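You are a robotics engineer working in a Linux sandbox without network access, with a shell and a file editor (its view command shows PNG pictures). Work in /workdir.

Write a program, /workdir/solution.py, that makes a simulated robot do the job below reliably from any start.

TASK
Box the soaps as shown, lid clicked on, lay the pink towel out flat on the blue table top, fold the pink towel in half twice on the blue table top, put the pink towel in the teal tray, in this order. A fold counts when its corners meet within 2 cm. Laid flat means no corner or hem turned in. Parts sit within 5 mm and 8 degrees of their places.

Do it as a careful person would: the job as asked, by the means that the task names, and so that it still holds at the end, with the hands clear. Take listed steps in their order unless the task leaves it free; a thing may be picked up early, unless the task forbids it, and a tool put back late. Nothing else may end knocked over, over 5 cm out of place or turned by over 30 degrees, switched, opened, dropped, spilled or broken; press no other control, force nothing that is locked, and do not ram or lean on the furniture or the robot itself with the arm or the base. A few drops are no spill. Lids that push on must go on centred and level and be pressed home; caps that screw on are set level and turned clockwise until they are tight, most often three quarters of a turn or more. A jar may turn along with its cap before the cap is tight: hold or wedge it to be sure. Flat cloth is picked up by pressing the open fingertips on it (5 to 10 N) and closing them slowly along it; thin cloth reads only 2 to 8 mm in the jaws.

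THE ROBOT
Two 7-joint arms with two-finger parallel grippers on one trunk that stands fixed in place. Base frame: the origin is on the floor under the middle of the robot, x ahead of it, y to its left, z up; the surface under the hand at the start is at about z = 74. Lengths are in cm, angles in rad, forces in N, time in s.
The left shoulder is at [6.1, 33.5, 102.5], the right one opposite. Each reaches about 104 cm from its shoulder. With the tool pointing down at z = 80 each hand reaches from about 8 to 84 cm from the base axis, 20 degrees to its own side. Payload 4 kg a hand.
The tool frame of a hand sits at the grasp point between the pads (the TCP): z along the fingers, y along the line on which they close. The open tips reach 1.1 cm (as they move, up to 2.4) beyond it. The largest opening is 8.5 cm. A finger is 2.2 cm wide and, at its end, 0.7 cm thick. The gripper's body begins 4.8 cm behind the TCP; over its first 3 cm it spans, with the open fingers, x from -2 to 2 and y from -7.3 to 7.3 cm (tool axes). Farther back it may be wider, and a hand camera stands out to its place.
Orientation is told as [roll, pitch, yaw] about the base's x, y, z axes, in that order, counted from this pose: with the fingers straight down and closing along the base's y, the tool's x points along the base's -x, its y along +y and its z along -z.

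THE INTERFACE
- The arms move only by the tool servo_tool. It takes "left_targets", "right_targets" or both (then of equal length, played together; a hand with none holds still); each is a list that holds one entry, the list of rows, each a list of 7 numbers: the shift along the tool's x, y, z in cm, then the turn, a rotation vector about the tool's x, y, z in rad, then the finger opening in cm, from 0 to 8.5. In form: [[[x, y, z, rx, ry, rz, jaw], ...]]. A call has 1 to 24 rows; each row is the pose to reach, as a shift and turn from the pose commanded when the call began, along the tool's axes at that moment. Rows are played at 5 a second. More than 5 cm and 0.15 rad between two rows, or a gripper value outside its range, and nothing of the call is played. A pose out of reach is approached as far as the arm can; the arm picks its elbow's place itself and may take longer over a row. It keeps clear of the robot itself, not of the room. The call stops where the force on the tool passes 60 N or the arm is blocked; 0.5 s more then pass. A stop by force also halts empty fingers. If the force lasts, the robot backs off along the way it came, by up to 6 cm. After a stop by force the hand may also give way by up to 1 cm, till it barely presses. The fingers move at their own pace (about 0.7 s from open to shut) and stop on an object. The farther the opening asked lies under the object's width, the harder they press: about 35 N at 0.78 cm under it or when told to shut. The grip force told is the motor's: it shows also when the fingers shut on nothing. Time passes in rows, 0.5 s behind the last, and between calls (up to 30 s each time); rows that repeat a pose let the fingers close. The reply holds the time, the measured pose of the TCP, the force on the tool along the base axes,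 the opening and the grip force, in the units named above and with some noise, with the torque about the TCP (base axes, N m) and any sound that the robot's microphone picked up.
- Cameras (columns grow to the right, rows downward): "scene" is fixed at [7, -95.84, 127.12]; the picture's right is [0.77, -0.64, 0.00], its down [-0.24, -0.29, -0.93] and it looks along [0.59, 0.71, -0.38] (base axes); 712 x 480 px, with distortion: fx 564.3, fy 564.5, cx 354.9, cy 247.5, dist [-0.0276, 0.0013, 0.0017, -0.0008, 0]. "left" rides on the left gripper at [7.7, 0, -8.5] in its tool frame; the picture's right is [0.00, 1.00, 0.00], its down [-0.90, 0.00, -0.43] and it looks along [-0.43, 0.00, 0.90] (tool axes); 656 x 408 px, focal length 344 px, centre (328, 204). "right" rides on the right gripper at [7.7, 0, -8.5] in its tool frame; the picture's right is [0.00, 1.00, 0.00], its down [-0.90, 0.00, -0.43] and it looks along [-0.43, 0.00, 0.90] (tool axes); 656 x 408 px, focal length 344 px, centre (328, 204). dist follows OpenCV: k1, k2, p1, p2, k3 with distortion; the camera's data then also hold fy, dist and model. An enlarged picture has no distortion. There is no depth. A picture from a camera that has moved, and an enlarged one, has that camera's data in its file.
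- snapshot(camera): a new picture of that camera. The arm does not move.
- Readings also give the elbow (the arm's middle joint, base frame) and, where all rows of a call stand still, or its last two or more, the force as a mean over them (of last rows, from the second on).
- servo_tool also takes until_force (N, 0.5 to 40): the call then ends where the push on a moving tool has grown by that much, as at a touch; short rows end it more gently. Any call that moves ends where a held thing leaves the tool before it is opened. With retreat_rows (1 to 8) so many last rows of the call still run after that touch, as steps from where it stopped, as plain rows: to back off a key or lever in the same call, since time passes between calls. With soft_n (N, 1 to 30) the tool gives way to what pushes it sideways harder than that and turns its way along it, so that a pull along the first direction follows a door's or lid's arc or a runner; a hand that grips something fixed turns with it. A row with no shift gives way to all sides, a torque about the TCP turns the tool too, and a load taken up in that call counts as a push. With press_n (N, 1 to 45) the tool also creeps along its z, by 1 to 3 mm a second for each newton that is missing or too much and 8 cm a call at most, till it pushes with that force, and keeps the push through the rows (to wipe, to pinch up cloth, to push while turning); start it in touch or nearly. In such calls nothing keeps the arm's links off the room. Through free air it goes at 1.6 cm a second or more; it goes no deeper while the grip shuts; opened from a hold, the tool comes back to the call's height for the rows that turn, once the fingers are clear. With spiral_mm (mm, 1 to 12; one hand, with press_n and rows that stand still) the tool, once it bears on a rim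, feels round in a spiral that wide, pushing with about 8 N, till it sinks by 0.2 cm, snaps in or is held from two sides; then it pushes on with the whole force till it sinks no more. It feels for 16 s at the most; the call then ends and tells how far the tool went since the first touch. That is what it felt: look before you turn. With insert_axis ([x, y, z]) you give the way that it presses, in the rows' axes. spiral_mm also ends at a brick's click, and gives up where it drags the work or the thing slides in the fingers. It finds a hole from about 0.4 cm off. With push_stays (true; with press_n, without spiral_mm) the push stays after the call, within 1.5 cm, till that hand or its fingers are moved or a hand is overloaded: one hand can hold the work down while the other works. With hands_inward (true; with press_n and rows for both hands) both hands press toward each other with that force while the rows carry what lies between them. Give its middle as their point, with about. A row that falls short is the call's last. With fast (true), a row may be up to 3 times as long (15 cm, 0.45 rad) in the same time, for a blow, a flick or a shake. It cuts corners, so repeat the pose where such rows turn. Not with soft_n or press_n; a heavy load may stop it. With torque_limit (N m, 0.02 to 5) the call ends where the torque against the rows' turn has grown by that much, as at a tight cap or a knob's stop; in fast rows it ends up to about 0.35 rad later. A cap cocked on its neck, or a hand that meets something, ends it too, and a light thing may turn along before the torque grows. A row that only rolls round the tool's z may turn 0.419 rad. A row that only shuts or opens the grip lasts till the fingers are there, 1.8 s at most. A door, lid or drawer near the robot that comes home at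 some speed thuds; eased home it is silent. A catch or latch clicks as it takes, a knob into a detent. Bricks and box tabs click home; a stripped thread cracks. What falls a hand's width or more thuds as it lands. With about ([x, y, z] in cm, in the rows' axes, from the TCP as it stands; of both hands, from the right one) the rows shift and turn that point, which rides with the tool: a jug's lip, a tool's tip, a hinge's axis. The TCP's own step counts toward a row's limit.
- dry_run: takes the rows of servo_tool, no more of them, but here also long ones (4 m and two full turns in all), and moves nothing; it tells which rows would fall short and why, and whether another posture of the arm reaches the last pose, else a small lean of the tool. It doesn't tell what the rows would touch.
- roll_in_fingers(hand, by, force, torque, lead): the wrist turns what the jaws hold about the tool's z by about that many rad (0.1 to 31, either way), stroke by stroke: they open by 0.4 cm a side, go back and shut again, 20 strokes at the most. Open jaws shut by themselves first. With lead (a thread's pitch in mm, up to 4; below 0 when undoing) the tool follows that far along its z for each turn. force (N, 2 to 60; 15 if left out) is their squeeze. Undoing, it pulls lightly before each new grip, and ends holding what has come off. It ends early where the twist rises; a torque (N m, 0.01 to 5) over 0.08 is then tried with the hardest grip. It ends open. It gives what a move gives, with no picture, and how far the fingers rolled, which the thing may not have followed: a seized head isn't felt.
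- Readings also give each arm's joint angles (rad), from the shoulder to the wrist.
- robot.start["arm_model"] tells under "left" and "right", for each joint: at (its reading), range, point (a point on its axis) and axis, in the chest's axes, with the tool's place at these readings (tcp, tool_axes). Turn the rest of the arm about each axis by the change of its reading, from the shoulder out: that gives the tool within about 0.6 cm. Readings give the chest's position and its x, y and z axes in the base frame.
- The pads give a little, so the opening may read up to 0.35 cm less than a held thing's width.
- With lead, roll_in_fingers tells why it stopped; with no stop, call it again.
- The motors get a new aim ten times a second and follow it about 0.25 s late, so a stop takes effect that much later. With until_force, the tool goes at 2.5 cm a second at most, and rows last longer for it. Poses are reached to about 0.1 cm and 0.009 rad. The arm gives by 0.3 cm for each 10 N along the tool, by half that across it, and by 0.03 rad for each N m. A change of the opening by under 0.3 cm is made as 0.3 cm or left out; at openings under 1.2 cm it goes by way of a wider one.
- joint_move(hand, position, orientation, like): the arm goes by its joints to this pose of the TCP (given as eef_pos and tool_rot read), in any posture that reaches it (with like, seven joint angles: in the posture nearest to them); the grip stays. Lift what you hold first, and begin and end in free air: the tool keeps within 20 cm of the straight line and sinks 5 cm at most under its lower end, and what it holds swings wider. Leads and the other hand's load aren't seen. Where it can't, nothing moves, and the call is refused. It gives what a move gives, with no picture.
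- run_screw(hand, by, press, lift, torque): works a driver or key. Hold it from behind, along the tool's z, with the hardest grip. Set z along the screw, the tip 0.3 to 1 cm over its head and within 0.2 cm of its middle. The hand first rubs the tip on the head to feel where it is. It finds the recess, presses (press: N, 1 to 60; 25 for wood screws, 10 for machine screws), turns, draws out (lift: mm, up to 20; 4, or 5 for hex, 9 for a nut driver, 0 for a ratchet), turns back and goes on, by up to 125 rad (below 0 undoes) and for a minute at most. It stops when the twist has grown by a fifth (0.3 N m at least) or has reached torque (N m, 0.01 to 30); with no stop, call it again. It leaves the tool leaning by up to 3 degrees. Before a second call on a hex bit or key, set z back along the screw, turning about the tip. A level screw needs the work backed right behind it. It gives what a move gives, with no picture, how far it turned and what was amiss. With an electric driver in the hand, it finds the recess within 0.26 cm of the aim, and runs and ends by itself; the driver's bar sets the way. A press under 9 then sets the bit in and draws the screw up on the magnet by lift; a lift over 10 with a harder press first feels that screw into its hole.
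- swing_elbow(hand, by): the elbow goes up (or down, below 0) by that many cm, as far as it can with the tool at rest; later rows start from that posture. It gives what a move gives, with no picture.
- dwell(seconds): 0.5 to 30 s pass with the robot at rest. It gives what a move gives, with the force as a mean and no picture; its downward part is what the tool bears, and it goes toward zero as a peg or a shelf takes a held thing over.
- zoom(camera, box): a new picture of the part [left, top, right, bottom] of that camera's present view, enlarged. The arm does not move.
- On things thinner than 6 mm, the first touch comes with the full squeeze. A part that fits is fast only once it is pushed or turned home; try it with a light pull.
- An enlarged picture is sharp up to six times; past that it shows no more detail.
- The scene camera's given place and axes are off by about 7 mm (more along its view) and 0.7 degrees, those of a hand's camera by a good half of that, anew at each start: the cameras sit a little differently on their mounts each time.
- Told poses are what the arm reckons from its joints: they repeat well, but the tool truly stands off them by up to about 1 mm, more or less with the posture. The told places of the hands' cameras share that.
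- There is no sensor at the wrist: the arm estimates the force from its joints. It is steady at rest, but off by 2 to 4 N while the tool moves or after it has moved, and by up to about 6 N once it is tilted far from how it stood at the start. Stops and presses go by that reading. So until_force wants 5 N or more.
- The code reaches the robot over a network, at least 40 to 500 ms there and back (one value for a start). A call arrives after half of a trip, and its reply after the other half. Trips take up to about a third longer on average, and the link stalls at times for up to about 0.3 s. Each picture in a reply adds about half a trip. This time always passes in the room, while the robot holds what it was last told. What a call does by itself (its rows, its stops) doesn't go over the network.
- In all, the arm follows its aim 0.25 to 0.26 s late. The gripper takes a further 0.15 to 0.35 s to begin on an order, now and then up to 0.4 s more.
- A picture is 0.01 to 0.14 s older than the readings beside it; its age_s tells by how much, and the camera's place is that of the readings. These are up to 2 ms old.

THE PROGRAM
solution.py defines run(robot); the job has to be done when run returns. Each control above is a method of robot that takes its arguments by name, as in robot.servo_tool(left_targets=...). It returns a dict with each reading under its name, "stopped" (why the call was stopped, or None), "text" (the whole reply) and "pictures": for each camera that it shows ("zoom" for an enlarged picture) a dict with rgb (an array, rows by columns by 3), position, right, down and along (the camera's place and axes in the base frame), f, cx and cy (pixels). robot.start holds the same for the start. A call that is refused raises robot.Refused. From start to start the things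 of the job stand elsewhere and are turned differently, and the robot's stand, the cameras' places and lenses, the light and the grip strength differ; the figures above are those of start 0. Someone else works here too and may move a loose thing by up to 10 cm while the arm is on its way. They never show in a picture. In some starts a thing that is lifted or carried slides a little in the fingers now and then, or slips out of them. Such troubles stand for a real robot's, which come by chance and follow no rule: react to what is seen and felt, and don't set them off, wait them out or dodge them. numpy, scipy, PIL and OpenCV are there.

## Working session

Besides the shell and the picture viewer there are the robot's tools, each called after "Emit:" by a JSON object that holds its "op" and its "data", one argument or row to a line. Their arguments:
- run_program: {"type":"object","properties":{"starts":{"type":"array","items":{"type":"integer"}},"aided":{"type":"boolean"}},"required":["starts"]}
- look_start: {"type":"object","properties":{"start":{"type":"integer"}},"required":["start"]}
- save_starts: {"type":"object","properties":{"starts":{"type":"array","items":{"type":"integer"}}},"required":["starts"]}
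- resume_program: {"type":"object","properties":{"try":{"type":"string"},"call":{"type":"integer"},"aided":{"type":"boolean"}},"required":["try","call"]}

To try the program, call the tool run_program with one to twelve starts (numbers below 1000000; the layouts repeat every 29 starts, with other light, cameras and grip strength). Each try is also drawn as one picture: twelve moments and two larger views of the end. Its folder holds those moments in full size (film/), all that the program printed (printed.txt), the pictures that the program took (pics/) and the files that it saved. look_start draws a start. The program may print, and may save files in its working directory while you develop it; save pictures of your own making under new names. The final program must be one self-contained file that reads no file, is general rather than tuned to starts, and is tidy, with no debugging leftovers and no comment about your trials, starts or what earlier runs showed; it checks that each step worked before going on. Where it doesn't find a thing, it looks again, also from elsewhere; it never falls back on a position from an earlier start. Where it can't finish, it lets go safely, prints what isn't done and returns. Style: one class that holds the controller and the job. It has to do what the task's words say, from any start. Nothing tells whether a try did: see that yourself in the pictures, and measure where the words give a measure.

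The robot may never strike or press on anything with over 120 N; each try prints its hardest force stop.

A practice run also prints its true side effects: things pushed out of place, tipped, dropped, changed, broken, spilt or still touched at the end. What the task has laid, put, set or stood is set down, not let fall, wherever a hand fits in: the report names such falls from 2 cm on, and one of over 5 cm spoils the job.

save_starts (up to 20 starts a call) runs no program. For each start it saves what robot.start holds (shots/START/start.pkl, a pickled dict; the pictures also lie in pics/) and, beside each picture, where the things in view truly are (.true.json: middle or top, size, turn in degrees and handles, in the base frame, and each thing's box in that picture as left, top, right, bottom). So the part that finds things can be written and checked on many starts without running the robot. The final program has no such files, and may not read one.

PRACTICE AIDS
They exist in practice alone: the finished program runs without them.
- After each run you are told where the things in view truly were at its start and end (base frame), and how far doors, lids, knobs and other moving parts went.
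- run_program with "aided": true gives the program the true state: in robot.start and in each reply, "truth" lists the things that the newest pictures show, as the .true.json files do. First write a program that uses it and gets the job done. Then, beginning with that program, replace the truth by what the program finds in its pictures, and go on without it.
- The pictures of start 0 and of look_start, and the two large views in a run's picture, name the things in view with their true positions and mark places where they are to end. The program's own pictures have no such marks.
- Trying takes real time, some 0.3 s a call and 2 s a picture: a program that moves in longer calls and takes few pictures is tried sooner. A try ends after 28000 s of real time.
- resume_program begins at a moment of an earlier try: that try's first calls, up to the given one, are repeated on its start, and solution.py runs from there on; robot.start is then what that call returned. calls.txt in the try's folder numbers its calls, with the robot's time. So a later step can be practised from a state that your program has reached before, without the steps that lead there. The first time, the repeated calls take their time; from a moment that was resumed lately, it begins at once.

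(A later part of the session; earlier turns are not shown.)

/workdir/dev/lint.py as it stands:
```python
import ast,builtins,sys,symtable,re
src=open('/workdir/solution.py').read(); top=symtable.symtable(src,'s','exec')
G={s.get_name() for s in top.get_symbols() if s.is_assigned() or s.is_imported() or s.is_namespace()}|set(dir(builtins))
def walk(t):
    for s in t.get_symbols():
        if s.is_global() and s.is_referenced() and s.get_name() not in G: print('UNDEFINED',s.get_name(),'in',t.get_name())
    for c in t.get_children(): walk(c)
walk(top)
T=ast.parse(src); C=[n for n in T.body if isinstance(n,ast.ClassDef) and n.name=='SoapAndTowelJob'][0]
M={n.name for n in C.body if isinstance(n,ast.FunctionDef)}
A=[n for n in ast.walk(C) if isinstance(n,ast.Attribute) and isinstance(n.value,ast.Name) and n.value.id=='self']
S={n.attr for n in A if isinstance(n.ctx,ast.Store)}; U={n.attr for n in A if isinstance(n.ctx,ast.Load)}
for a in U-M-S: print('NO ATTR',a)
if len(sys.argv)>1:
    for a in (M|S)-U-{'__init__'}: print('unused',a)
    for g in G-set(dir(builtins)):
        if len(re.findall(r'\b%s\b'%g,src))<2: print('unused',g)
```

```bash
cd /workdir; cat src/i_fold.py src/j_tray.py; cat src/d_vision.py
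```

```text
    # ------------------------------------------------------------------ folding

    def carry_over(self, bites, goals, rise, landing, power=1.0, stages=range(1, 9)):
        """Carries the pinched hem over in an arc of eight stages."""
        def waypoint(bite, way, stage):
            share = (1 - math.cos(stage * PI / 8)) / 2
            return dict(at=[*bite.shut + way * share, landing + rise * abs(math.sin(PI * share)) ** power],
                        lean=bite.lean * (1 - share) + 0.14 * unit(way) * share)

        self.lead({hand: [waypoint(bite, goals[hand] - bite.shut, stage) for stage in stages]
                   for hand, bite in bites.items()}, pace=2)

    def lay_hem(self, outwards, jaw):
        """One finger of each hand pins the cloth down while the other, as it opens, brushes the hem out flat."""
        force = self.bear_down(outwards, 4)
        self.move({hand: [dict(by=[*outward * (jaw - 0.5) / 2, 0], jaw=jaw)] for hand, outward in outwards.items()},
                  rows=int(2.2 * jaw), rest=2, press_n=force)
        self.move({hand: [dict(by=[0, 0, 2]), dict(by=[0, 0, 7])] for hand in outwards}, pace=2)

    def lean_along_hem(self, hand, bite, along):
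        """Leans the hand out along the hem, which leaves the bite as it is, till it reaches there."""
        step = 0.04 * along * np.sign(along @ (bite.open - self.shoulder[hand][:2]))
        for _ in range(7):
            if not self.reaches(hand, [*bite.open, TABLE + 3], bite.lean):
                bite.lean, bite.open, bite.shut = bite.lean + step, bite.open - 2.2 * step, bite.shut - 2.2 * step

    def fold_forward(self, corners):
        """Lays the far hem on the near one. Gives each side's lower and upper corner, or None where they do not meet.

        The upper layer goes a little to the right, since the second fold will push its left end out.
        """
        def goals(targets):
            return {hand: target + LANDING[hand][0] * along - LANDING[hand][1] * inwards[hand]
                    for hand, target in zip(HANDS, targets)}

        along = unit(corners[1] - corners[0])
        inwards = dict(zip(HANDS, map(unit, corners[:2] - corners[[3, 2]])))
        outwards = {hand: np.array([-leftward(along), -SIDE[hand] * along]) for hand in HANDS}
        inset = 1.6 * unit(corners[2] - corners[3])
        bites = {hand: self.hem_bite(far + SIDE[hand] * inset, inwards[hand], -SIDE[hand] * PI / 2)
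                 for hand, far in zip(HANDS, corners[[3, 2]])}
        for hand in HANDS:
            self.lean_along_hem(hand, bites[hand], along)
        if self.pinch(bites, 8, TABLE + 4.5):
            return None
        self.carry_over(bites, goals(corners), 9, TABLE + 3.7, stages=range(1, 6))
        # Pinching drags the towel, so the near corners are looked for anew.
        lower = []
        for hand, near in zip(HANDS, corners):
            cloth, _ = self.trace_corner(self.look(hand), near, outwards[hand], TABLE + 0.7)
            seen = outermost(cloth, outwards[hand].sum(axis=0))
            lower.append(seen if np.linalg.norm(seen - near) < 3 else near)
        # What a side has lost in length has gone into the bite, and stands out beyond the fingers.
        surplus = np.clip(TOWEL[1] - np.linalg.norm(lower - corners[[3, 2]], axis=1), 0, 1.3)
        self.carry_over(bites, goals(lower + np.outer(surplus, leftward(along))), 9, TABLE + 3.7, stages=range(6, 9))
        self.lay_hem(inwards, 5)
        ends = {hand: self.layer_corners(hand, near, outwards[hand], TABLE + 1.4, [near])
                for hand, near in zip(HANDS, lower)}
        if not all(self.corners_meet(end, "half") for end in ends.values()):
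            return None
        return {hand: end[:2] for hand, end in ends.items()}

    def fold_sideways(self, corners, ends):
        """Lays the left end on the right one; tells whether the four corners meet."""
        start, end = np.array([0.58, 0.42]) @ corners[[[0, 3], [1, 2]]]
        inward = unit(end - start)
        outwards = np.array([-leftward(inward), inward])
        bites = {"left": self.hem_bite(start, inward, PI, 4.5, 6.0, 0.05)}
        if self.pinch(bites, 8, TABLE + 4.6):
            return False
        lower = ends["right"] + self.see_corner("right", ends["right"][1], outwards, TABLE + 1.3)[1] - ends["right"][1]
        self.stand_by("right")
        mirrored = outwards @ (start - ends["left"].mean(axis=0)) * [1, -1]
        goal = lower.mean(axis=0) + (mirrored + SECOND_LANDING) @ outwards
        self.carry_over(bites, {"left": goal}, 12, TABLE + 4.9, 0.5)
        self.lay_hem({"left": inward}, OPEN)
        self.stand_by("left")
        # The inner layer keeps its distance from the hem of the top one, and its end is pushed out.
        inner = np.array([outwards[0] @ (ends["left"][1] - ends["left"][0]), 2.0])
        layers = self.layer_corners("right", lower[1], outwards, TABLE + 2.6, lower, [inner])
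        carried = layers[:4] + np.outer(DRIFT, outwards[0])
        return self.corners_meet(layers, "quarter") and self.corners_meet(carried, "carried")

    def fold_twice(self, corners):
        """Gives the folded towel's corners, or None where a fold has not come out."""
        ends = self.fold_forward(corners)
        half = ends and self.see_rectangle(HALF, TABLE + 1.1)
        quarter = half and self.fold_sideways(half.corners, ends) and self.see_rectangle(QUARTER, TABLE + 1.6)
        return quarter.corners if quarter else None

    def see_rectangle(self, size, height):
        """The towel's shape, if it has about this size."""
        self.stand_by("right")
        shape = self.quadrangle(self.see_towel(height))
        return shape if abs(shape.sides - np.tile(size, 2)).max() < 2.7 and shape.stray < 2 else None

    def top_bite(self, hand, point, line, jaw):
        """A bite along this line with both fingers on the cloth: the wider it is, the more layers it catches."""
        return Record(open=point, shut=point, jaw=jaw, lean=np.zeros(2),
                      yaw=nearest(bearing(line) + PI / 2, self.easy_yaw(hand, point), PI))

    def unfold(self):
        """Turns the top layers back, so that the towel can be laid out anew."""
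        self.stand_by("right")
        shape, hands = self.quadrangle(self.see_towel(TABLE + 1.2)), HANDS
        if abs(shape.sides - np.tile(QUARTER, 2)).max() < 6:
            start, end = np.array([0.4, 0.6]) @ shape.corners[[[1, 2], [0, 3]]]
            self.turn_back({"left": (start, unit(end - start))}, TOWEL[0], TABLE + 2.4, 4.4)
            shape = self.quadrangle(self.see_towel(TABLE + 1.2))
            # Where the inner layer has stayed behind, the left corner is bare already.
            hands = HANDS if shape.stray < 2 else ["right"]
        if abs(shape.sides - np.tile(HALF, 2)).max() < 7:
            along, corners = unit(shape.corners[1] - shape.corners[0]), dict(zip(HANDS, shape.corners))
            self.turn_back({hand: (corners[hand] + 3 * SIDE[hand] * along, leftward(along)) for hand in hands},
                           TOWEL[1], TABLE + 1.2, 3.4)

    def turn_back(self, hems, span, top, jaw):
        """Each hand takes the upper cloth behind a point of its hem and lays it open, this far across."""
        depth = 3.8
        for wider in (0, 0.4, 0.8):
            bites = {hand: self.top_bite(hand, point + depth * inward, inward, jaw + wider)
                     for hand, (point, inward) in hems.items()}
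            if not self.pinch(bites, 6, top + 3.2):
                limits = self.far_line() - depth, self.lane + TOWEL[0] / 2
                goals = {hand: np.minimum(point + (span - depth) * inward, limits)
                         for hand, (point, inward) in hems.items()}
                self.carry_over(bites, goals, 0.32 * span, top + 2.5)
                self.move({hand: [dict(jaw=3.5), dict(by=[0, 0, 0.5]), dict(by=[*depth * inward, 0])]
                           for hand, (_, inward) in hems.items()}, rows=3)
                self.release(bites)
                break
        self.stand_by("right")

    # ------------------------------------------------------------------ into the tray

    def put_in_tray(self, corners):
        """Tells whether the folded towel has come to lie in the tray as it was."""
        self.find_tray()
        self.stand_by("right")
        length = np.linalg.norm(corners[1] - corners[0])
        corners = self.bring_to_edge(corners, length)
        if corners is None or not self.take_folded(corners):
            self.release(["right"])
            return False
        self.lay_in_tray(corners, length)
        return self.lies_in_tray()

    def lies_in_tray(self):
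        """Looks whether all of the towel is within the rim, with its corners together."""
        view, middle = self.find_tray(), self.tray.frame[:2, 3]
        towel = self.trace_towel([view], self.cells(middle - 25, middle + 25, TRAY_FLOOR + 1.5))
        if towel is None:
            return False
        self.cloth, way = towel.area, heading(self.tray_way())
        if self.beyond_rim(towel.outline).max() > 0 or not 0.78 < len(towel.area) / np.prod(QUARTER) < 1.2:
            return False
        outwards = np.array([-way, leftward(way)])
        corner = outermost(towel.outline, outwards.sum(axis=0))
        return self.corners_meet(self.layer_corners("right", corner, outwards, TRAY_FLOOR + 2.6), "tray")

    def tray_way(self):
        """The bearing of the tray's length, away from the robot."""
        return nearest(yaw_of(self.tray.frame) + PI / 2, 0, PI)

    def swivel(self, middle, facing, goal):
        """With the open fingertips, turns the end that faces so toward the robot and slides the towel to the goal."""
        yaw = nearest(facing + PI / 2, self.easy_yaw("left", middle) + nearest(facing - PI, 0) / 2, PI)
        twist = nearest(PI - facing, 0)
        self.get_ready("left")
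        self.travel("left", [*middle, 86], yaw, jaw=OPEN)
        self.go("left", dict(at=[*middle, TABLE + 4.4]), pace=2)
        force = self.bear_down(["left"], 5)
        height = self.position("left")[2]
        spot = [max(middle[0], self.table.near + 13) if abs(twist) > 0.5 else middle[0], goal[1], height]
        self.go("left", dict(at=spot), dict(yaw=yaw + twist / 2), dict(yaw=yaw + twist), dict(at=[*goal, height]),
                pace=0.6, rows=2 + int(6 * abs(twist)), rest=1, press_n=force)
        self.go("left", dict(by=[0, 0, 1.5]), dict(by=[0, 0, 7]), pace=2)

    def bring_to_edge(self, corners, length):
        """Brings the folded towel's open end over the table's edge; gives its corners there, or None."""
        goal = np.array([self.table.near - OVERHANG + length / 2, -3.0])
        middle, facing = corners.mean(axis=0), bearing(corners[1] + corners[2] - corners[0] - corners[3])
        for _ in range(4):
            self.swivel(middle, facing, goal)
            corners = self.quadrangle(self.see_towel(TABLE + 1.6, 9)).corners
            facing = bearing(corners[0] + corners[1] - corners[2] - corners[3])
            middle = corners[2:].mean(axis=0)
            middle += heading(facing) * (length / 2 + (corners[3] - middle) @ heading(facing))
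            if abs(middle[0] - goal[0]) < 0.7 and abs(middle[1] - goal[1]) < 3 and abs(nearest(facing - PI, 0)) < 0.12:
                return corners
        return None

    @staticmethod
    def scoop_pose(finger, yaw, jaw, lean):
        """The waypoint at which a hand that leans this way has its upper fingertip at this point."""
        axis = tool_axes(0, heading(yaw) * lean)[:, 2]
        across = np.array([*heading(yaw) * math.cos(lean), math.sin(lean)])
        return dict(at=np.asarray(finger) - across * max(jaw, 1.6) / 2 - axis * tip_length(jaw), yaw=yaw - PI / 2,
                    lean=heading(yaw) * lean, jaw=jaw)

    def take_folded(self, corners):
        """Takes all layers of the overhanging end between the fingers and lifts them; tells whether they hang."""
        def pose(x, z, jaw, lean=0.9):
            return self.scoop_pose([self.table.near + x, corners[0, 1] - GRIP_INSET, TABLE + z], 0, jaw, lean)

        def beside_edge(jaw, z=3.0, lean=0.9):
            return pose(max(jaw, 1.6) * math.cos(lean) - 0.5, z, jaw, lean)

        self.stand_by("left")
        self.stand_by("right")
        self.go("right", pose(8, 22, OPEN, 0.3), pose(2, 10, OPEN))
        self.go("right", pose(1, 3.2, OPEN), pace=2, until_force=15)
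        self.go("right", beside_edge(OPEN), pace=0.6, until_force=10)
        # The lower finger rises along the table's edge, so that it lifts the drooping layers and does not tuck them.
        self.go("right", beside_edge(3.0), rows=14, rest=1)
        # The layers keep their ends together only if they are clamped with about the bend that they are let go with.
        lean = self.tray_lean() + 0.1
        self.go("right", beside_edge(2.8, 2.3, lean), rows=8, rest=1)
        for _ in range(3):
            if self.go("right", beside_edge(1.6, 1.8, lean), beside_edge(0, 1.8, lean), rows=4, rest=2):
                break
        return self.lead({"right": [pose(1, 5, 0, lean), pose(5, 11, 0, lean), pose(12, 16, 0, 0.5)]}, pace=1.5)

    def tray_lean(self):
        """How far the hand may lean in the tray before its wrist comes too near the shoulder."""
        return np.clip((self.tray.frame[0, 3] - 37.5) / WRIST, 0.25, 0.6)

    def lay_in_tray(self, corners, length):
        """Lowers the hanging towel into the tray, far end first, and draws the fingers out from it."""
        def pose(x, y, z, lean=self.tray_lean(), jaw=0.0):
            finger = carry(lying(self.tray.frame[:2, 3], self.tray_way(), TRAY_FLOOR), [x, y, z])
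            return self.scoop_pose(finger, self.tray_way(), jaw, lean)

        aside = np.linalg.norm(corners[3] - corners[2]) / 2 - GRIP_INSET + 0.3
        end = OVERHANG + 1.7 - length / 2
        for _ in range(3):
            before = self.tray.frame
            self.lead({"right": [pose(4, aside, 19, 0.25)]}, pace=2)
            found = self.refit(self.without_towel(self.look("right")), self.tray)
            if found and np.linalg.norm((self.tray.frame - before)[:2, 3]) < 2:
                break
        self.lead({"right": [pose(7, -4, 19, 0.3), pose(7, -4, 16, 0.3)]}, pace=1.5)
        self.lead({"right": [pose(4.5, -1.5, 14, 0.4), pose(1, 1.2, 10.5)]}, pace=1.0)
        self.lead({"right": [pose(end + 1.5, aside - 0.7, 5), pose(end, aside, 2.4)]}, pace=1.0)
        self.go("right", pose(end, aside, 1.8), pace=0.3, until_force=8)
        opening = [pose(end, aside, 1.8, math.asin(1.4 / (jaw + 0.7)), jaw) for jaw in np.arange(2, 6.1, 0.5)]
        self.go("right", *opening, rows=2, rest=2)
        self.go("right", dict(by=[0, 0, 2]), dict(by=[0, 0, 9]), pace=1.5)

    # ------------------------------------------------------------------ pictures

    def look(self, hand):
        return self.develop(hand, self.call("snapshot", camera=hand)["pictures"][hand])

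    def develop(self, hand, picture):
        """A view: the picture, balanced on the table's colour, with a mask for each colour."""
        rgb = picture["rgb"].astype(np.float32) + 3
        smooth = cv2.GaussianBlur(rgb, (0, 0), 0.9)
        tint = np.log(smooth / smooth[..., 1:2])
        blueness = tint[..., 2] - tint[..., 0]
        table = (blueness > 0.15) & (tint[..., 2] > -0.4 * tint[..., 0] - 0.02) & (tint[..., 0] < -0.04)
        table &= smooth[..., 1] > 45
        axes = np.array([picture[way] for way in ("right", "down", "along")]).T
        if hand not in self.cast:
            self.cast[hand] = np.median(tint[table], axis=0) - TABLE_TINT
            self.stalk[hand] = (picture["position"] - self.position(hand)) @ axes
        # Overexposed channels have no cast. The towel's red is the first to clip, and is made good from its blue.
        clipped = smooth > 253
        tint -= self.cast[hand] * ~(clipped & clipped[..., 1:2])
        red, blue = tint[..., 0], tint[..., 2]
        lost = clipped[..., 0] * np.maximum(2.45 * blue - red, 0)
        rgb[..., 0] *= np.exp(lost)
        hue = (np.degrees(np.arctan2(blue, red + lost)) + 30) % 360 - 30
        coloured = (np.hypot(red + lost, blue) > 0.12) & (smooth.max(axis=2) > 21)
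        masks = {colour: (hue > low) & (hue <= high) & coloured for colour, (low, high) in HUES.items()}
        if self.steps_done:
            masks["pink"] |= clipped.all(axis=2)
        level = np.median(smooth[..., 1][masks["blue"]]) if masks["blue"].sum() > 3000 else 100.0
        share, light = (cv2.blur(masks["blue"] * value, (91, 91)) for value in (np.float32(1), smooth[..., 1]))
        shaded = 1.15 * (light + 0.02 * level) / (share + 0.02)
        masks["white"] = (np.hypot(red, blue) <= 0.12) & (smooth[..., 1] > np.minimum(1.05 * level, shaded))
        masks["green"] |= masks["white"] & patches_ringed_by(masks["white"] & (smooth[..., 1] > 230), masks["green"])
        view = Record(hand=hand, rgb=rgb * np.exp(-self.cast[hand]).astype(np.float32) / level, masks=masks,
                      told=frame(self.position(hand) + axes @ self.stalk[hand], axes),
                      focal=picture["f"], centre=np.array([picture["cx"], picture["cy"]]),
                      hidden=np.zeros(rgb.shape[:2], np.uint8))
        for piece in fingers(self.width(hand)):
            self.hide(view, carry(self.tool(hand), piece), 0.3)
        view.bare = view.hidden.copy()
        if self.leaflet is not None:
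            self.hide(view, carry(self.leaflet, LEAFLET_HULL), 0.5)
        return view

    def hide(self, view, points, margin):
        """Marks the hull of these points as a part of the view that tells nothing."""
        points = (points[:, None] + margin * np.vstack([np.eye(3), -np.eye(3)])).reshape(-1, 3)
        pixels = np.clip(self.project(view, points), -9000, 9000).astype(np.int32)
        cv2.fillConvexPoly(view.hidden, cv2.convexHull(pixels), 1)

    def project(self, view, points):
        camera = view.told @ nudge(self.mount[view.hand])
        seen = (np.asarray(points, float) - camera[:3, 3]) @ camera[:3, :3]
        return view.centre + view.focal * seen[..., :2] / np.maximum(seen[..., 2:], 0.5)

    @staticmethod
    def sample(image, pixels, outside=0.0):
        pixels = pixels.astype(np.float32)
        return cv2.remap(image.astype(np.float32), pixels[..., 0], pixels[..., 1], cv2.INTER_LINEAR,
                         borderValue=outside)

    @staticmethod
    def cells(low, high, height):
        x, y = np.meshgrid(np.arange(low[0], high[0], CELL), np.arange(low[1], high[1], CELL), indexing="ij")
        return np.stack([x, y, np.full_like(x, height)], axis=-1)

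    def vote(self, views, colours, cells):
        """For each cell: 1 where the views show one of these colours, -1 where another, 0 where none sees it."""
        total, count = 0.0, 0.0
        for view in views:
            pixels = self.project(view, cells)
            seen = self.sample(view.hidden, pixels, 1.0) < 0.5
            mask = sum((view.masks[colour] for colour in colours), np.zeros(view.hidden.shape, bool))
            total = total + seen * (2 * self.sample(mask, pixels) - 1)
            count = count + seen
        return total / np.maximum(count, 1)

    # ------------------------------------------------------------------ rigid things

    def outline(self, view, thing, reach):
        """Points on the thing's expected outline, and where the picture has that edge near them."""
        model = KINDS[thing.kind]
        hulls = []
        for piece in model.pieces:
            pixels = self.project(view, carry(thing.frame, piece)).astype(np.float32)
            order = cv2.convexHull(pixels, returnPoints=False)[:, 0]
            hulls.append((piece[order], pixels[order]))
        points, normals = [np.zeros((0, 3))], [np.zeros((0, 2))]
        for corners, pixels in hulls:
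            for k in range(len(corners)):
                side = pixels[k] - pixels[k - 1]
                count = min(int(np.linalg.norm(side) / 4), 60)
                shares = (np.arange(count)[:, None] + 0.5) / max(count, 1)
                points.append(corners[k - 1] + shares * (corners[k] - corners[k - 1]))
                normals.append(np.tile(-leftward(unit(side)), (count, 1)))
        points, normals = np.concatenate(points), np.concatenate(normals)
        pixels = self.project(view, carry(thing.frame, points))
        outer = [all(cv2.pointPolygonTest(hull, tuple(map(float, pixel)), False) < 0 for _, hull in hulls)
                 for pixel in pixels + 1.5 * normals]
        points, normals, pixels = points[outer], normals[outer], pixels[outer]
        if not len(points):
            return Record(points=points, normals=normals, pixels=pixels, visible=0, total=1)
        steps = np.arange(-reach - 3, reach + 3.1, 0.5)
        probes = pixels[:, None] + steps[None, :, None] * normals[:, None]
        mask = view.masks[model.colour] | view.masks[SHADED.get(model.colour, model.colour)]
        inside = self.sample(mask, probes) > 0.5
        hidden = self.sample(view.hidden, probes, 1.0) > 0.2
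        leaves = inside[:, :-5] & ~(inside | hidden)[:, 1:-4] & ~(inside | hidden)[:, 5:]
        leaves[:, :5] = False
        last = leaves.shape[1] - 1 - np.argmax(leaves[:, ::-1], axis=1)
        colours, each = self.sample(view.rgb, probes), np.arange(len(probes))
        inner, outer = (colours[each[:, None], np.clip(last[:, None] + span, 0, len(steps) - 1)].mean(axis=1)
                        for span in (np.arange(-6, -2), np.arange(3, 7)))
        # Shadows change the background's brightness, so that part of the contrast counts less.
        shade = ((inner - outer) * outer).sum(axis=1) / np.maximum((outer ** 2).sum(axis=1), 1e-6)
        contrast = inner - outer * (1 + 0.8 * shade[:, None])
        drop = np.maximum(-np.diff((colours * contrast[:, None]).sum(axis=2), axis=1), 0) ** 2
        drop *= abs(np.arange(drop.shape[1]) - last[:, None]) <= 4
        offsets = (drop * (steps[:-1] + 0.25)).sum(axis=1) / np.maximum(drop.sum(axis=1), 1e-14)
        found = leaves.any(axis=1)
        return Record(points=points[found], normals=normals[found], total=len(points),
                      pixels=(pixels + offsets[:, None] * normals)[found],
                      visible=int((found | ~hidden[:, len(steps) // 2]).sum()))

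    def fit(self, views, things, slack=ON_TABLE, reaches=(10, 5, 3, 2), tolerance=1.0, calibrate=None):
        """Moves the things, and if asked that hand's camera mount, till their outlines lie on the edges.

        Each thing is told which share of its visible outline matches, and which share is visible.
        """
        free = slack > 0
        starts = [thing.frame.copy() for thing in things]
        spread = np.concatenate([np.tile(slack[free], len(things)), MOUNT_SLACK if calibrate else []])
        guess = np.zeros(len(spread))
        if calibrate:
            guess[-6:] = self.mount[calibrate] / MOUNT_SLACK

        def misfit(values):
            changes = values * spread
            for k, thing in enumerate(things):
                change = np.zeros(6)
                change[free] = changes[k * free.sum():(k + 1) * free.sum()]
                thing.frame = starts[k] @ nudge(change)
            if calibrate:
                self.mount[calibrate] = changes[-6:]
            gaps = [((self.project(view, carry(thing.frame, edge.points)) - edge.pixels) * edge.normals).sum(axis=1)
                    for view, thing, edge in edges]
            return np.concatenate(gaps + [values])

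        def soften(squares):
            scale = np.full(len(squares), (reach / 4) ** 2)
            scale[len(squares) - len(spread):] = 1e4
            ratio = 1 + squares / scale
            return np.array([scale * np.log(ratio), 1 / ratio, np.zeros_like(ratio)])

        for reach in reaches:
            edges = [(view, thing, self.outline(view, thing, reach)) for view in views for thing in things]
            guess = least_squares(misfit, guess, loss=soften, max_nfev=12, xtol=1e-3).x
            misfit(guess)
        for thing in things:
            scales = [view.focal / np.linalg.norm((view.told - thing.frame)[:3, 3]) for view in views]
            own = [self.outline(view, thing, tolerance + 0.07 * scale) for view, scale in zip(views, scales)]
            visible = sum(edge.visible for edge in own)
            thing.match = sum(len(edge.points) for edge in own) / max(visible, 1)
            thing.visible = visible / sum(edge.total for edge in own)

    def spot(self, views, name, count, around=None, least_match=0.4):
        """Up to so many things of this kind, on the whole table or around a point, the clearest first."""
        model = KINDS[name]
        low, high = (self.table.near - 3, self.table.right), (self.table.near + 68, self.table.left + 3)
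        if around is not None:
            low, high = np.maximum(low, around[:2] - 28), np.minimum(high, around[:2] + 28)
        cells = self.cells(low, high, TABLE + (0.5 if name == "grid" else 0.6 * model.size[2]))
        colours = ("yellow", "white", "green") if name == "dish" else (model.colour,)
        votes = self.vote(views, colours, cells).astype(np.float32)
        if name == "grid":
            votes = cv2.morphologyEx(votes, cv2.MORPH_CLOSE, np.ones((5, 5)))
        span = int((np.hypot(*model.size[:2]) / 2 + 1.5) / CELL)
        offsets = np.mgrid[-span:span + 1, -span:span + 1].transpose(1, 2, 0) * CELL
        yaws, scores = np.arange(0, PI, PI / 24), []
        for yaw in yaws:
            beyond = (abs(offsets @ turn(0, 0, yaw)[:2, :2]) - model.size[:2] / 2).max(axis=-1)
            core, ring = beyond < 0, (beyond > 0.3) & (beyond < 1.3)
            pattern = (core / core.sum() - 0.7 * ring / ring.sum()).astype(np.float32)
            scores.append(cv2.filter2D(votes, -1, pattern, borderType=cv2.BORDER_CONSTANT))
        best, turned, things = np.max(scores, axis=0), np.argmax(scores, axis=0), []
        best[cells[..., 0] < self.table.near + 1] = 0
        for _ in range(count + 3):
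            peak = np.unravel_index(np.argmax(best), best.shape)
            if best[peak] < 0.55 or len(things) == count:
                break
            thing = Record(kind=name, frame=lying(cells[peak], yaws[turned[peak]]))
            best[(abs(carry(np.linalg.inv(thing.frame), cells)[..., :2]) < model.size[:2] / 2 + 1.5).all(axis=-1)] = 0
            rivals = [thing]
            if name == "tray":
                rivals.append(Record(kind=name, frame=thing.frame @ nudge([0, 0, 0, 0, 0, PI / 2])))
            for rival in rivals:
                self.fit(views, [rival], reaches=(24, 14, 8, 5) if name == "tray" else (14, 8, 5), tolerance=3.5)
            thing = max(rivals, key=lambda rival: rival.match)
            if thing.match > least_match and (name not in ("dish", "lid") or self.dish_or_lid(views, thing) == name):
                things.append(thing)
        return things

    def dish_or_lid(self, views, thing):
        """From above, the dish shows the lines of its rim, while the lid is smooth."""
        across, along = np.meshgrid(np.linspace(-2.45, 2.45, 50), np.linspace(-5, 5, 30))
        top = np.stack([along, across, np.full_like(along, KINDS[thing.kind].size[2])], axis=-1)
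        steps = []
        for view in views:
            pixels = self.project(view, carry(thing.frame, top))
            rows = (self.sample(view.hidden, pixels, 1.0) < 0.5).all(axis=1)
            if rows.sum() >= 10:
                profile = np.log(self.sample(view.rgb[..., 1], pixels[rows])).mean(axis=0)
                steps.append(abs(profile[4:] - 2 * profile[2:-2] + profile[:-4]).max())
        return None if not steps else "dish" if np.percentile(steps, 30) > 0.12 else "lid"
```

```bash
cd /workdir; ls runs/064_start16 runs/064_start18 | head -30; ls runs/064_start18/pics | tail -30; cat tmp/pm.py; cat dev/full.py; ls dev; cat mk.sh
```

```text
runs/064_start16:
calls.txt
film
film.png
pics
printed.txt
solution.py

runs/064_start18:
calls.txt
film
film.png
pics
printed.txt
solution.py
913_zoom.json
913_zoom.png
916_right.json
916_right.png
917_zoom.json
917_zoom.png
920_left.json
920_left.png
929_right.json
929_right.png
930_zoom.json
930_zoom.png
939_right.json
939_right.png
940_zoom.json
940_zoom.png
943_left.json
943_left.png
945_right.json
945_right.png
958_left.json
958_left.png
969_right.json
969_right.png
977_right.json
977_right.png
979_right.json
979_right.png
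980_zoom.json
980_zoom.png
import sys,glob,cv2,numpy as np
D=glob.glob('/workdir/runs/'+sys.argv[1])[0]; a,b=int(sys.argv[2]),int(sys.argv[3]); cols=int(sys.argv[4]) if len(sys.argv)>4 else 5
F=[f for f in sorted(glob.glob(D+'/pics/*.png'),key=lambda f:int(f.split('/')[-1].split('_')[0])) if a<=int(f.split('/')[-1].split('_')[0])<=b and 'scene' not in f]
w=1800//cols; ims=[]
for f in F[:cols*7]:
    im=cv2.resize(cv2.imread(f),(w,w*408//656),interpolation=cv2.INTER_AREA); cv2.putText(im,f.split('/')[-1][:-4],(4,16),0,0.55,(0,255,255),2); ims.append(im)
while len(ims)%cols: ims.append(ims[0]*0)
cv2.imwrite('/workdir/tmp/m.png',np.vstack([np.hstack(ims[i:i+cols]) for i in range(0,len(ims),cols)]))
def dump(j,P,name):
    _pk.dump({k:v for k,v in vars(j).items() if k not in('robot','view') and not callable(v)},open(name+'.pkl','wb')); log('DUMP',name,'call',P.n)
START=int(_os.getcwd().split('start')[-1].split('/')[0]) if 'start' in _os.getcwd() else -1
def C(P): return np.array(P.T['pink towel'][0]['own_corners'])
def J(x): return str(np.round(x,1).tolist()).replace(' ','')
HOOK=lambda j,P,S:None
def run(robot):
    import traceback,glob
    t0=_time.time(); P=Proxy(robot); robot.start.setdefault('chest position',[0,0,102.48]); j=SoapAndTowelJob(P); S=Record(k=None,est=[],n=0)
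    def hands(): return ' '.join('%s %s w%.2f'%(h[0],J(j.pose(h)[:4]),j.width(h)) for h in HANDS)
    def four(tag,out,ok):
        T=C(P)[S.k,:2]; R=(T-T[1])@np.array([out,-leftward(out)]).T
        log(tag,ok,'gap %.2f'%pdist(T).max(),'est',J(S.est),'o/u/l',J(R[[0,3,2]]),'z',J(C(P)[S.k[[0,3,2,1]],2]-74)); S.est=[]
    def after(n):
        if n=='make_room': return 'lane %.1f near %.1f far %.1f '%(j.lane,j.table.near,j.far_line())
        if n=='see_towel': return '\n      '+true_towel(P)
        if n in('pinch','lay_out','take_folded','trail'): return hands()
    def wrap(n,post):
        f=getattr(j,n)
        def g(*a,**k): r=f(*a,**k); post(r,*a); return r
        setattr(j,n,g)
    def flat(c):
        S.k=np.linalg.norm(c[:,None]-C(P)[:,:2],axis=2).argmin(1); S.F=C(P)[S.k,:2]; S.n+=1; log('FLAT open',P.T['pink towel'][0]['lies_open'],'top',P.T['pink towel'][0]['top_z'],'t %.0f'%P.t); dump(j,P,'flat%d'%S.n)
    def half(e,c):
        A=np.array([-unit(c[0]-c[3]),-unit(c[1]-c[0])]).T; T=C(P)[S.k,:2]
        log('HALF',e is not None,'gaps',J([np.linalg.norm(T[3]-T[0]),np.linalg.norm(T[2]-T[1])]),'est',J(S.est),'L,R',J((T[[3,2]]-T[:2])@A),'crept',J((T-S.F)[:2]@A)); S.est=[]
    def edge(c,_,l):
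        if c is not None: four('EDGE',unit(c[0]-c[3]),''); j.E=(c,l,S.k); dump(j,P,'edge%d'%S.n)
    def final(r):
        t=P.T['teal tray'][0]; four('FINAL',-heading(j.tray_way()),r); dump(j,P,'tray%d'%S.n); log('  area %.2f lean %.2f'%(len(j.cloth)/np.prod(QUARTER),j.tray_lean()),'rim',J(j.beyond_rim(C(P)[:,:2])))
    if 'truth' in robot.start:
        wrap('corners_meet',lambda r,p,s:(S.est.append(pdist(p).max()),s=='quarter' and log('  seen',J((p[1:]-p[0])@np.array([[0,-1],[-1,0]]))))); wrap('spread_towel',flat); wrap('fold_forward',half)
        wrap('fold_sideways',lambda r,c,e:four('QUARTER',-leftward(unit(c[2]-c[1])),r)); wrap('lies_in_tray',final); wrap('box_soaps',lambda r:dump(j,P,'boxed'))
        wrap('see_rectangle',lambda r,s,h:r or log('UNF shape')); wrap('bring_to_edge',edge)
    trace(j,P,'settle_posture install slide look_round park_box make_room draw_clear take_folded lay_in_tray unfold turn_back take_out trail find_tray see_towel quadrangle pinch smooth_out lay_out'.split(),after)
    try:
        if robot.start.get('t',1)>0:
            runs,name=open('/workdir/tmp/resume.txt').read().split(); f=[g for r in runs.split(',') for g in glob.glob('/workdir/runs/%s_start%d/%s.pkl'%(r,START,name))][0]
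            vars(j).update(_pk.load(open(f,'rb'))); P.R.update({k:v for k,v in j.reading.items() if k not in('pictures','truth','text','arm_model')})
            j.survey=j.box_soaps=lambda:None
            if name[:4]=='edge':
                c,l,S.k=j.E; j.finish_towel=lambda:(j.take_folded(c),j.lay_in_tray(c,l),j.lies_in_tray())
        HOOK(j,P,S); j.work(); dump(j,P,'end')
    except Exception: log(traceback.format_exc()); print(traceback.format_exc()[-200:])
    log('END',_time.strftime('%T'),P.t,int(_time.time()-t0),'steps',j.steps_done)
base0.py
cal.py
colstat.py
cv.py
ed.py
fin.py
fn0.py
full.py
gain.py
h_exp.py
h_force.py
h_iron.py
h_one.py
h_redo.py
h_two.py
ik.py
lint.py
off.py
pk.py
proxy.py
qc.py
run_mount.py
run_soap.py
run_towel.py
s_a.py
s_b.py
s_c.py
s_d.py
s_e.py
s_f.py
s_fold.py
s_g.py
s_h.py
s_i.py
s_lib.py
s_p.py
s_slide.py
s_spread.py
surv.py
sz.py
tc.py
tc2.py
tc3.py
tc4.py
tcdata.py
tv.py
util.py
zm.py
#!/bin/bash
# mk.sh [dev files...]   (no args: final plain build)
cd /workdir
if [ -z "$1" ]; then cat src/*.py > solution.py; else cat src/*.py dev/proxy.py "$@" > solution.py; fi
python3 dev/lint.py && wc -l solution.py
```

Emit:
{"op": "look_start", "data": {
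  "start": 16
}}

```text
t: 0.0
left_eef_pos: [49.16, 33.5, 105.14]
left_tool_rot: [0.0, 0.0, 0.004]
left_force: [0.0, 0.0, 0.0]
left_torque: [0.0, 0.0, 0.0]
left_gripper_width: 8.52
left_finger_force: 0.0
left_joint angles: [0.742, 0.454, 1.168, 1.51, -0.419, 1.452, -2.707]
left_elbow: [20.59, 20.79, 139.99]
right_eef_pos: [37.38, -4.0, 104.11]
right_tool_rot: [0.0, -0.003, 0.0]
right_force: [0.0, 0.0, 0.0]
right_torque: [0.0, 0.0, 0.0]
right_gripper_width: 8.52
right_finger_force: 0.1
right_joint angles: [0.628, 0.302, -0.159, 1.518, 0.051, 1.323, 2.349]
right_elbow: [16.29, -26.2, 142.68]
chest position: [0.01, -0.0, 102.5]
chest axes: [[1.0, 0.0, 0.0], [0.0, 1.0, 0.0], [0.0, 0.0, 1.0]]
pictures: runs/065_start16/pics/000_scene.png, runs/065_start16/pics/000_right.png, runs/065_start16/pics/000_left.png
```

Emit:
{"op": "look_start", "data": {
  "start": 24
}}

```text
t: 0.0
left_eef_pos: [49.92, 21.49, 101.19]
left_tool_rot: [0.0, 0.0, 0.0]
left_force: [0.0, 0.0, 0.0]
left_torque: [0.0, 0.0, 0.0]
left_gripper_width: 8.52
left_finger_force: 0.0
left_joint angles: [-0.211, 0.469, -0.717, 1.484, 0.314, 1.306, 2.606]
left_elbow: [24.12, 37.6, 140.21]
right_eef_pos: [44.84, -10.34, 108.26]
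right_tool_rot: [0.0, 0.0, 0.0]
right_force: [0.0, 0.0, 0.0]
right_torque: [0.0, 0.0, 0.0]
right_gripper_width: 8.52
right_finger_force: 0.2
right_joint angles: [0.243, 0.365, -0.428, 1.326, 0.148, 1.482, 2.482]
right_elbow: [20.47, -30.0, 141.9]
chest position: [0.01, 0.02, 102.49]
chest axes: [[1.0, -0.0002, 0.0], [0.0002, 1.0, 0.0], [0.0, 0.0, 1.0]]
pictures: runs/066_start24/pics/000_scene.png, runs/066_start24/pics/000_right.png, runs/066_start24/pics/000_left.png
```

View /workdir/runs/065_start16/pics/000_scene.png

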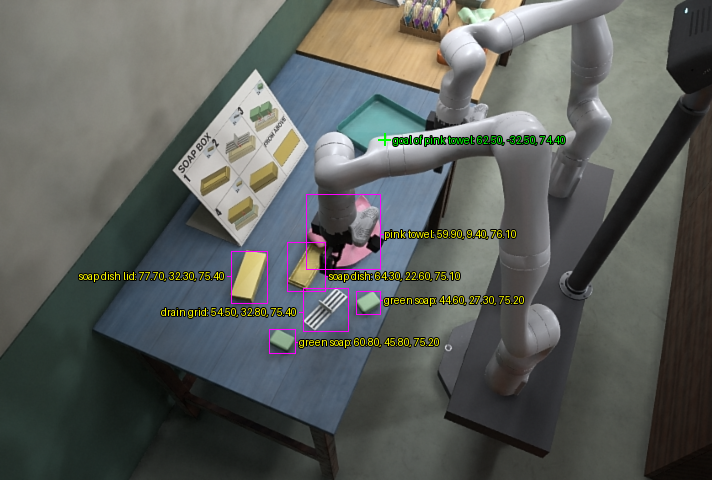

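```bash
cd /workdir; python3 tmp/pm.py 064_start16 0 60 4; cp tmp/m.png tmp/m16.png; python3 tmp/pm.py 064_start24 0 60 4; cp tmp/m.png tmp/m24.png;  python3 tmp/pm.py 064_start18 905 990 3
```

```text
(no output)
```

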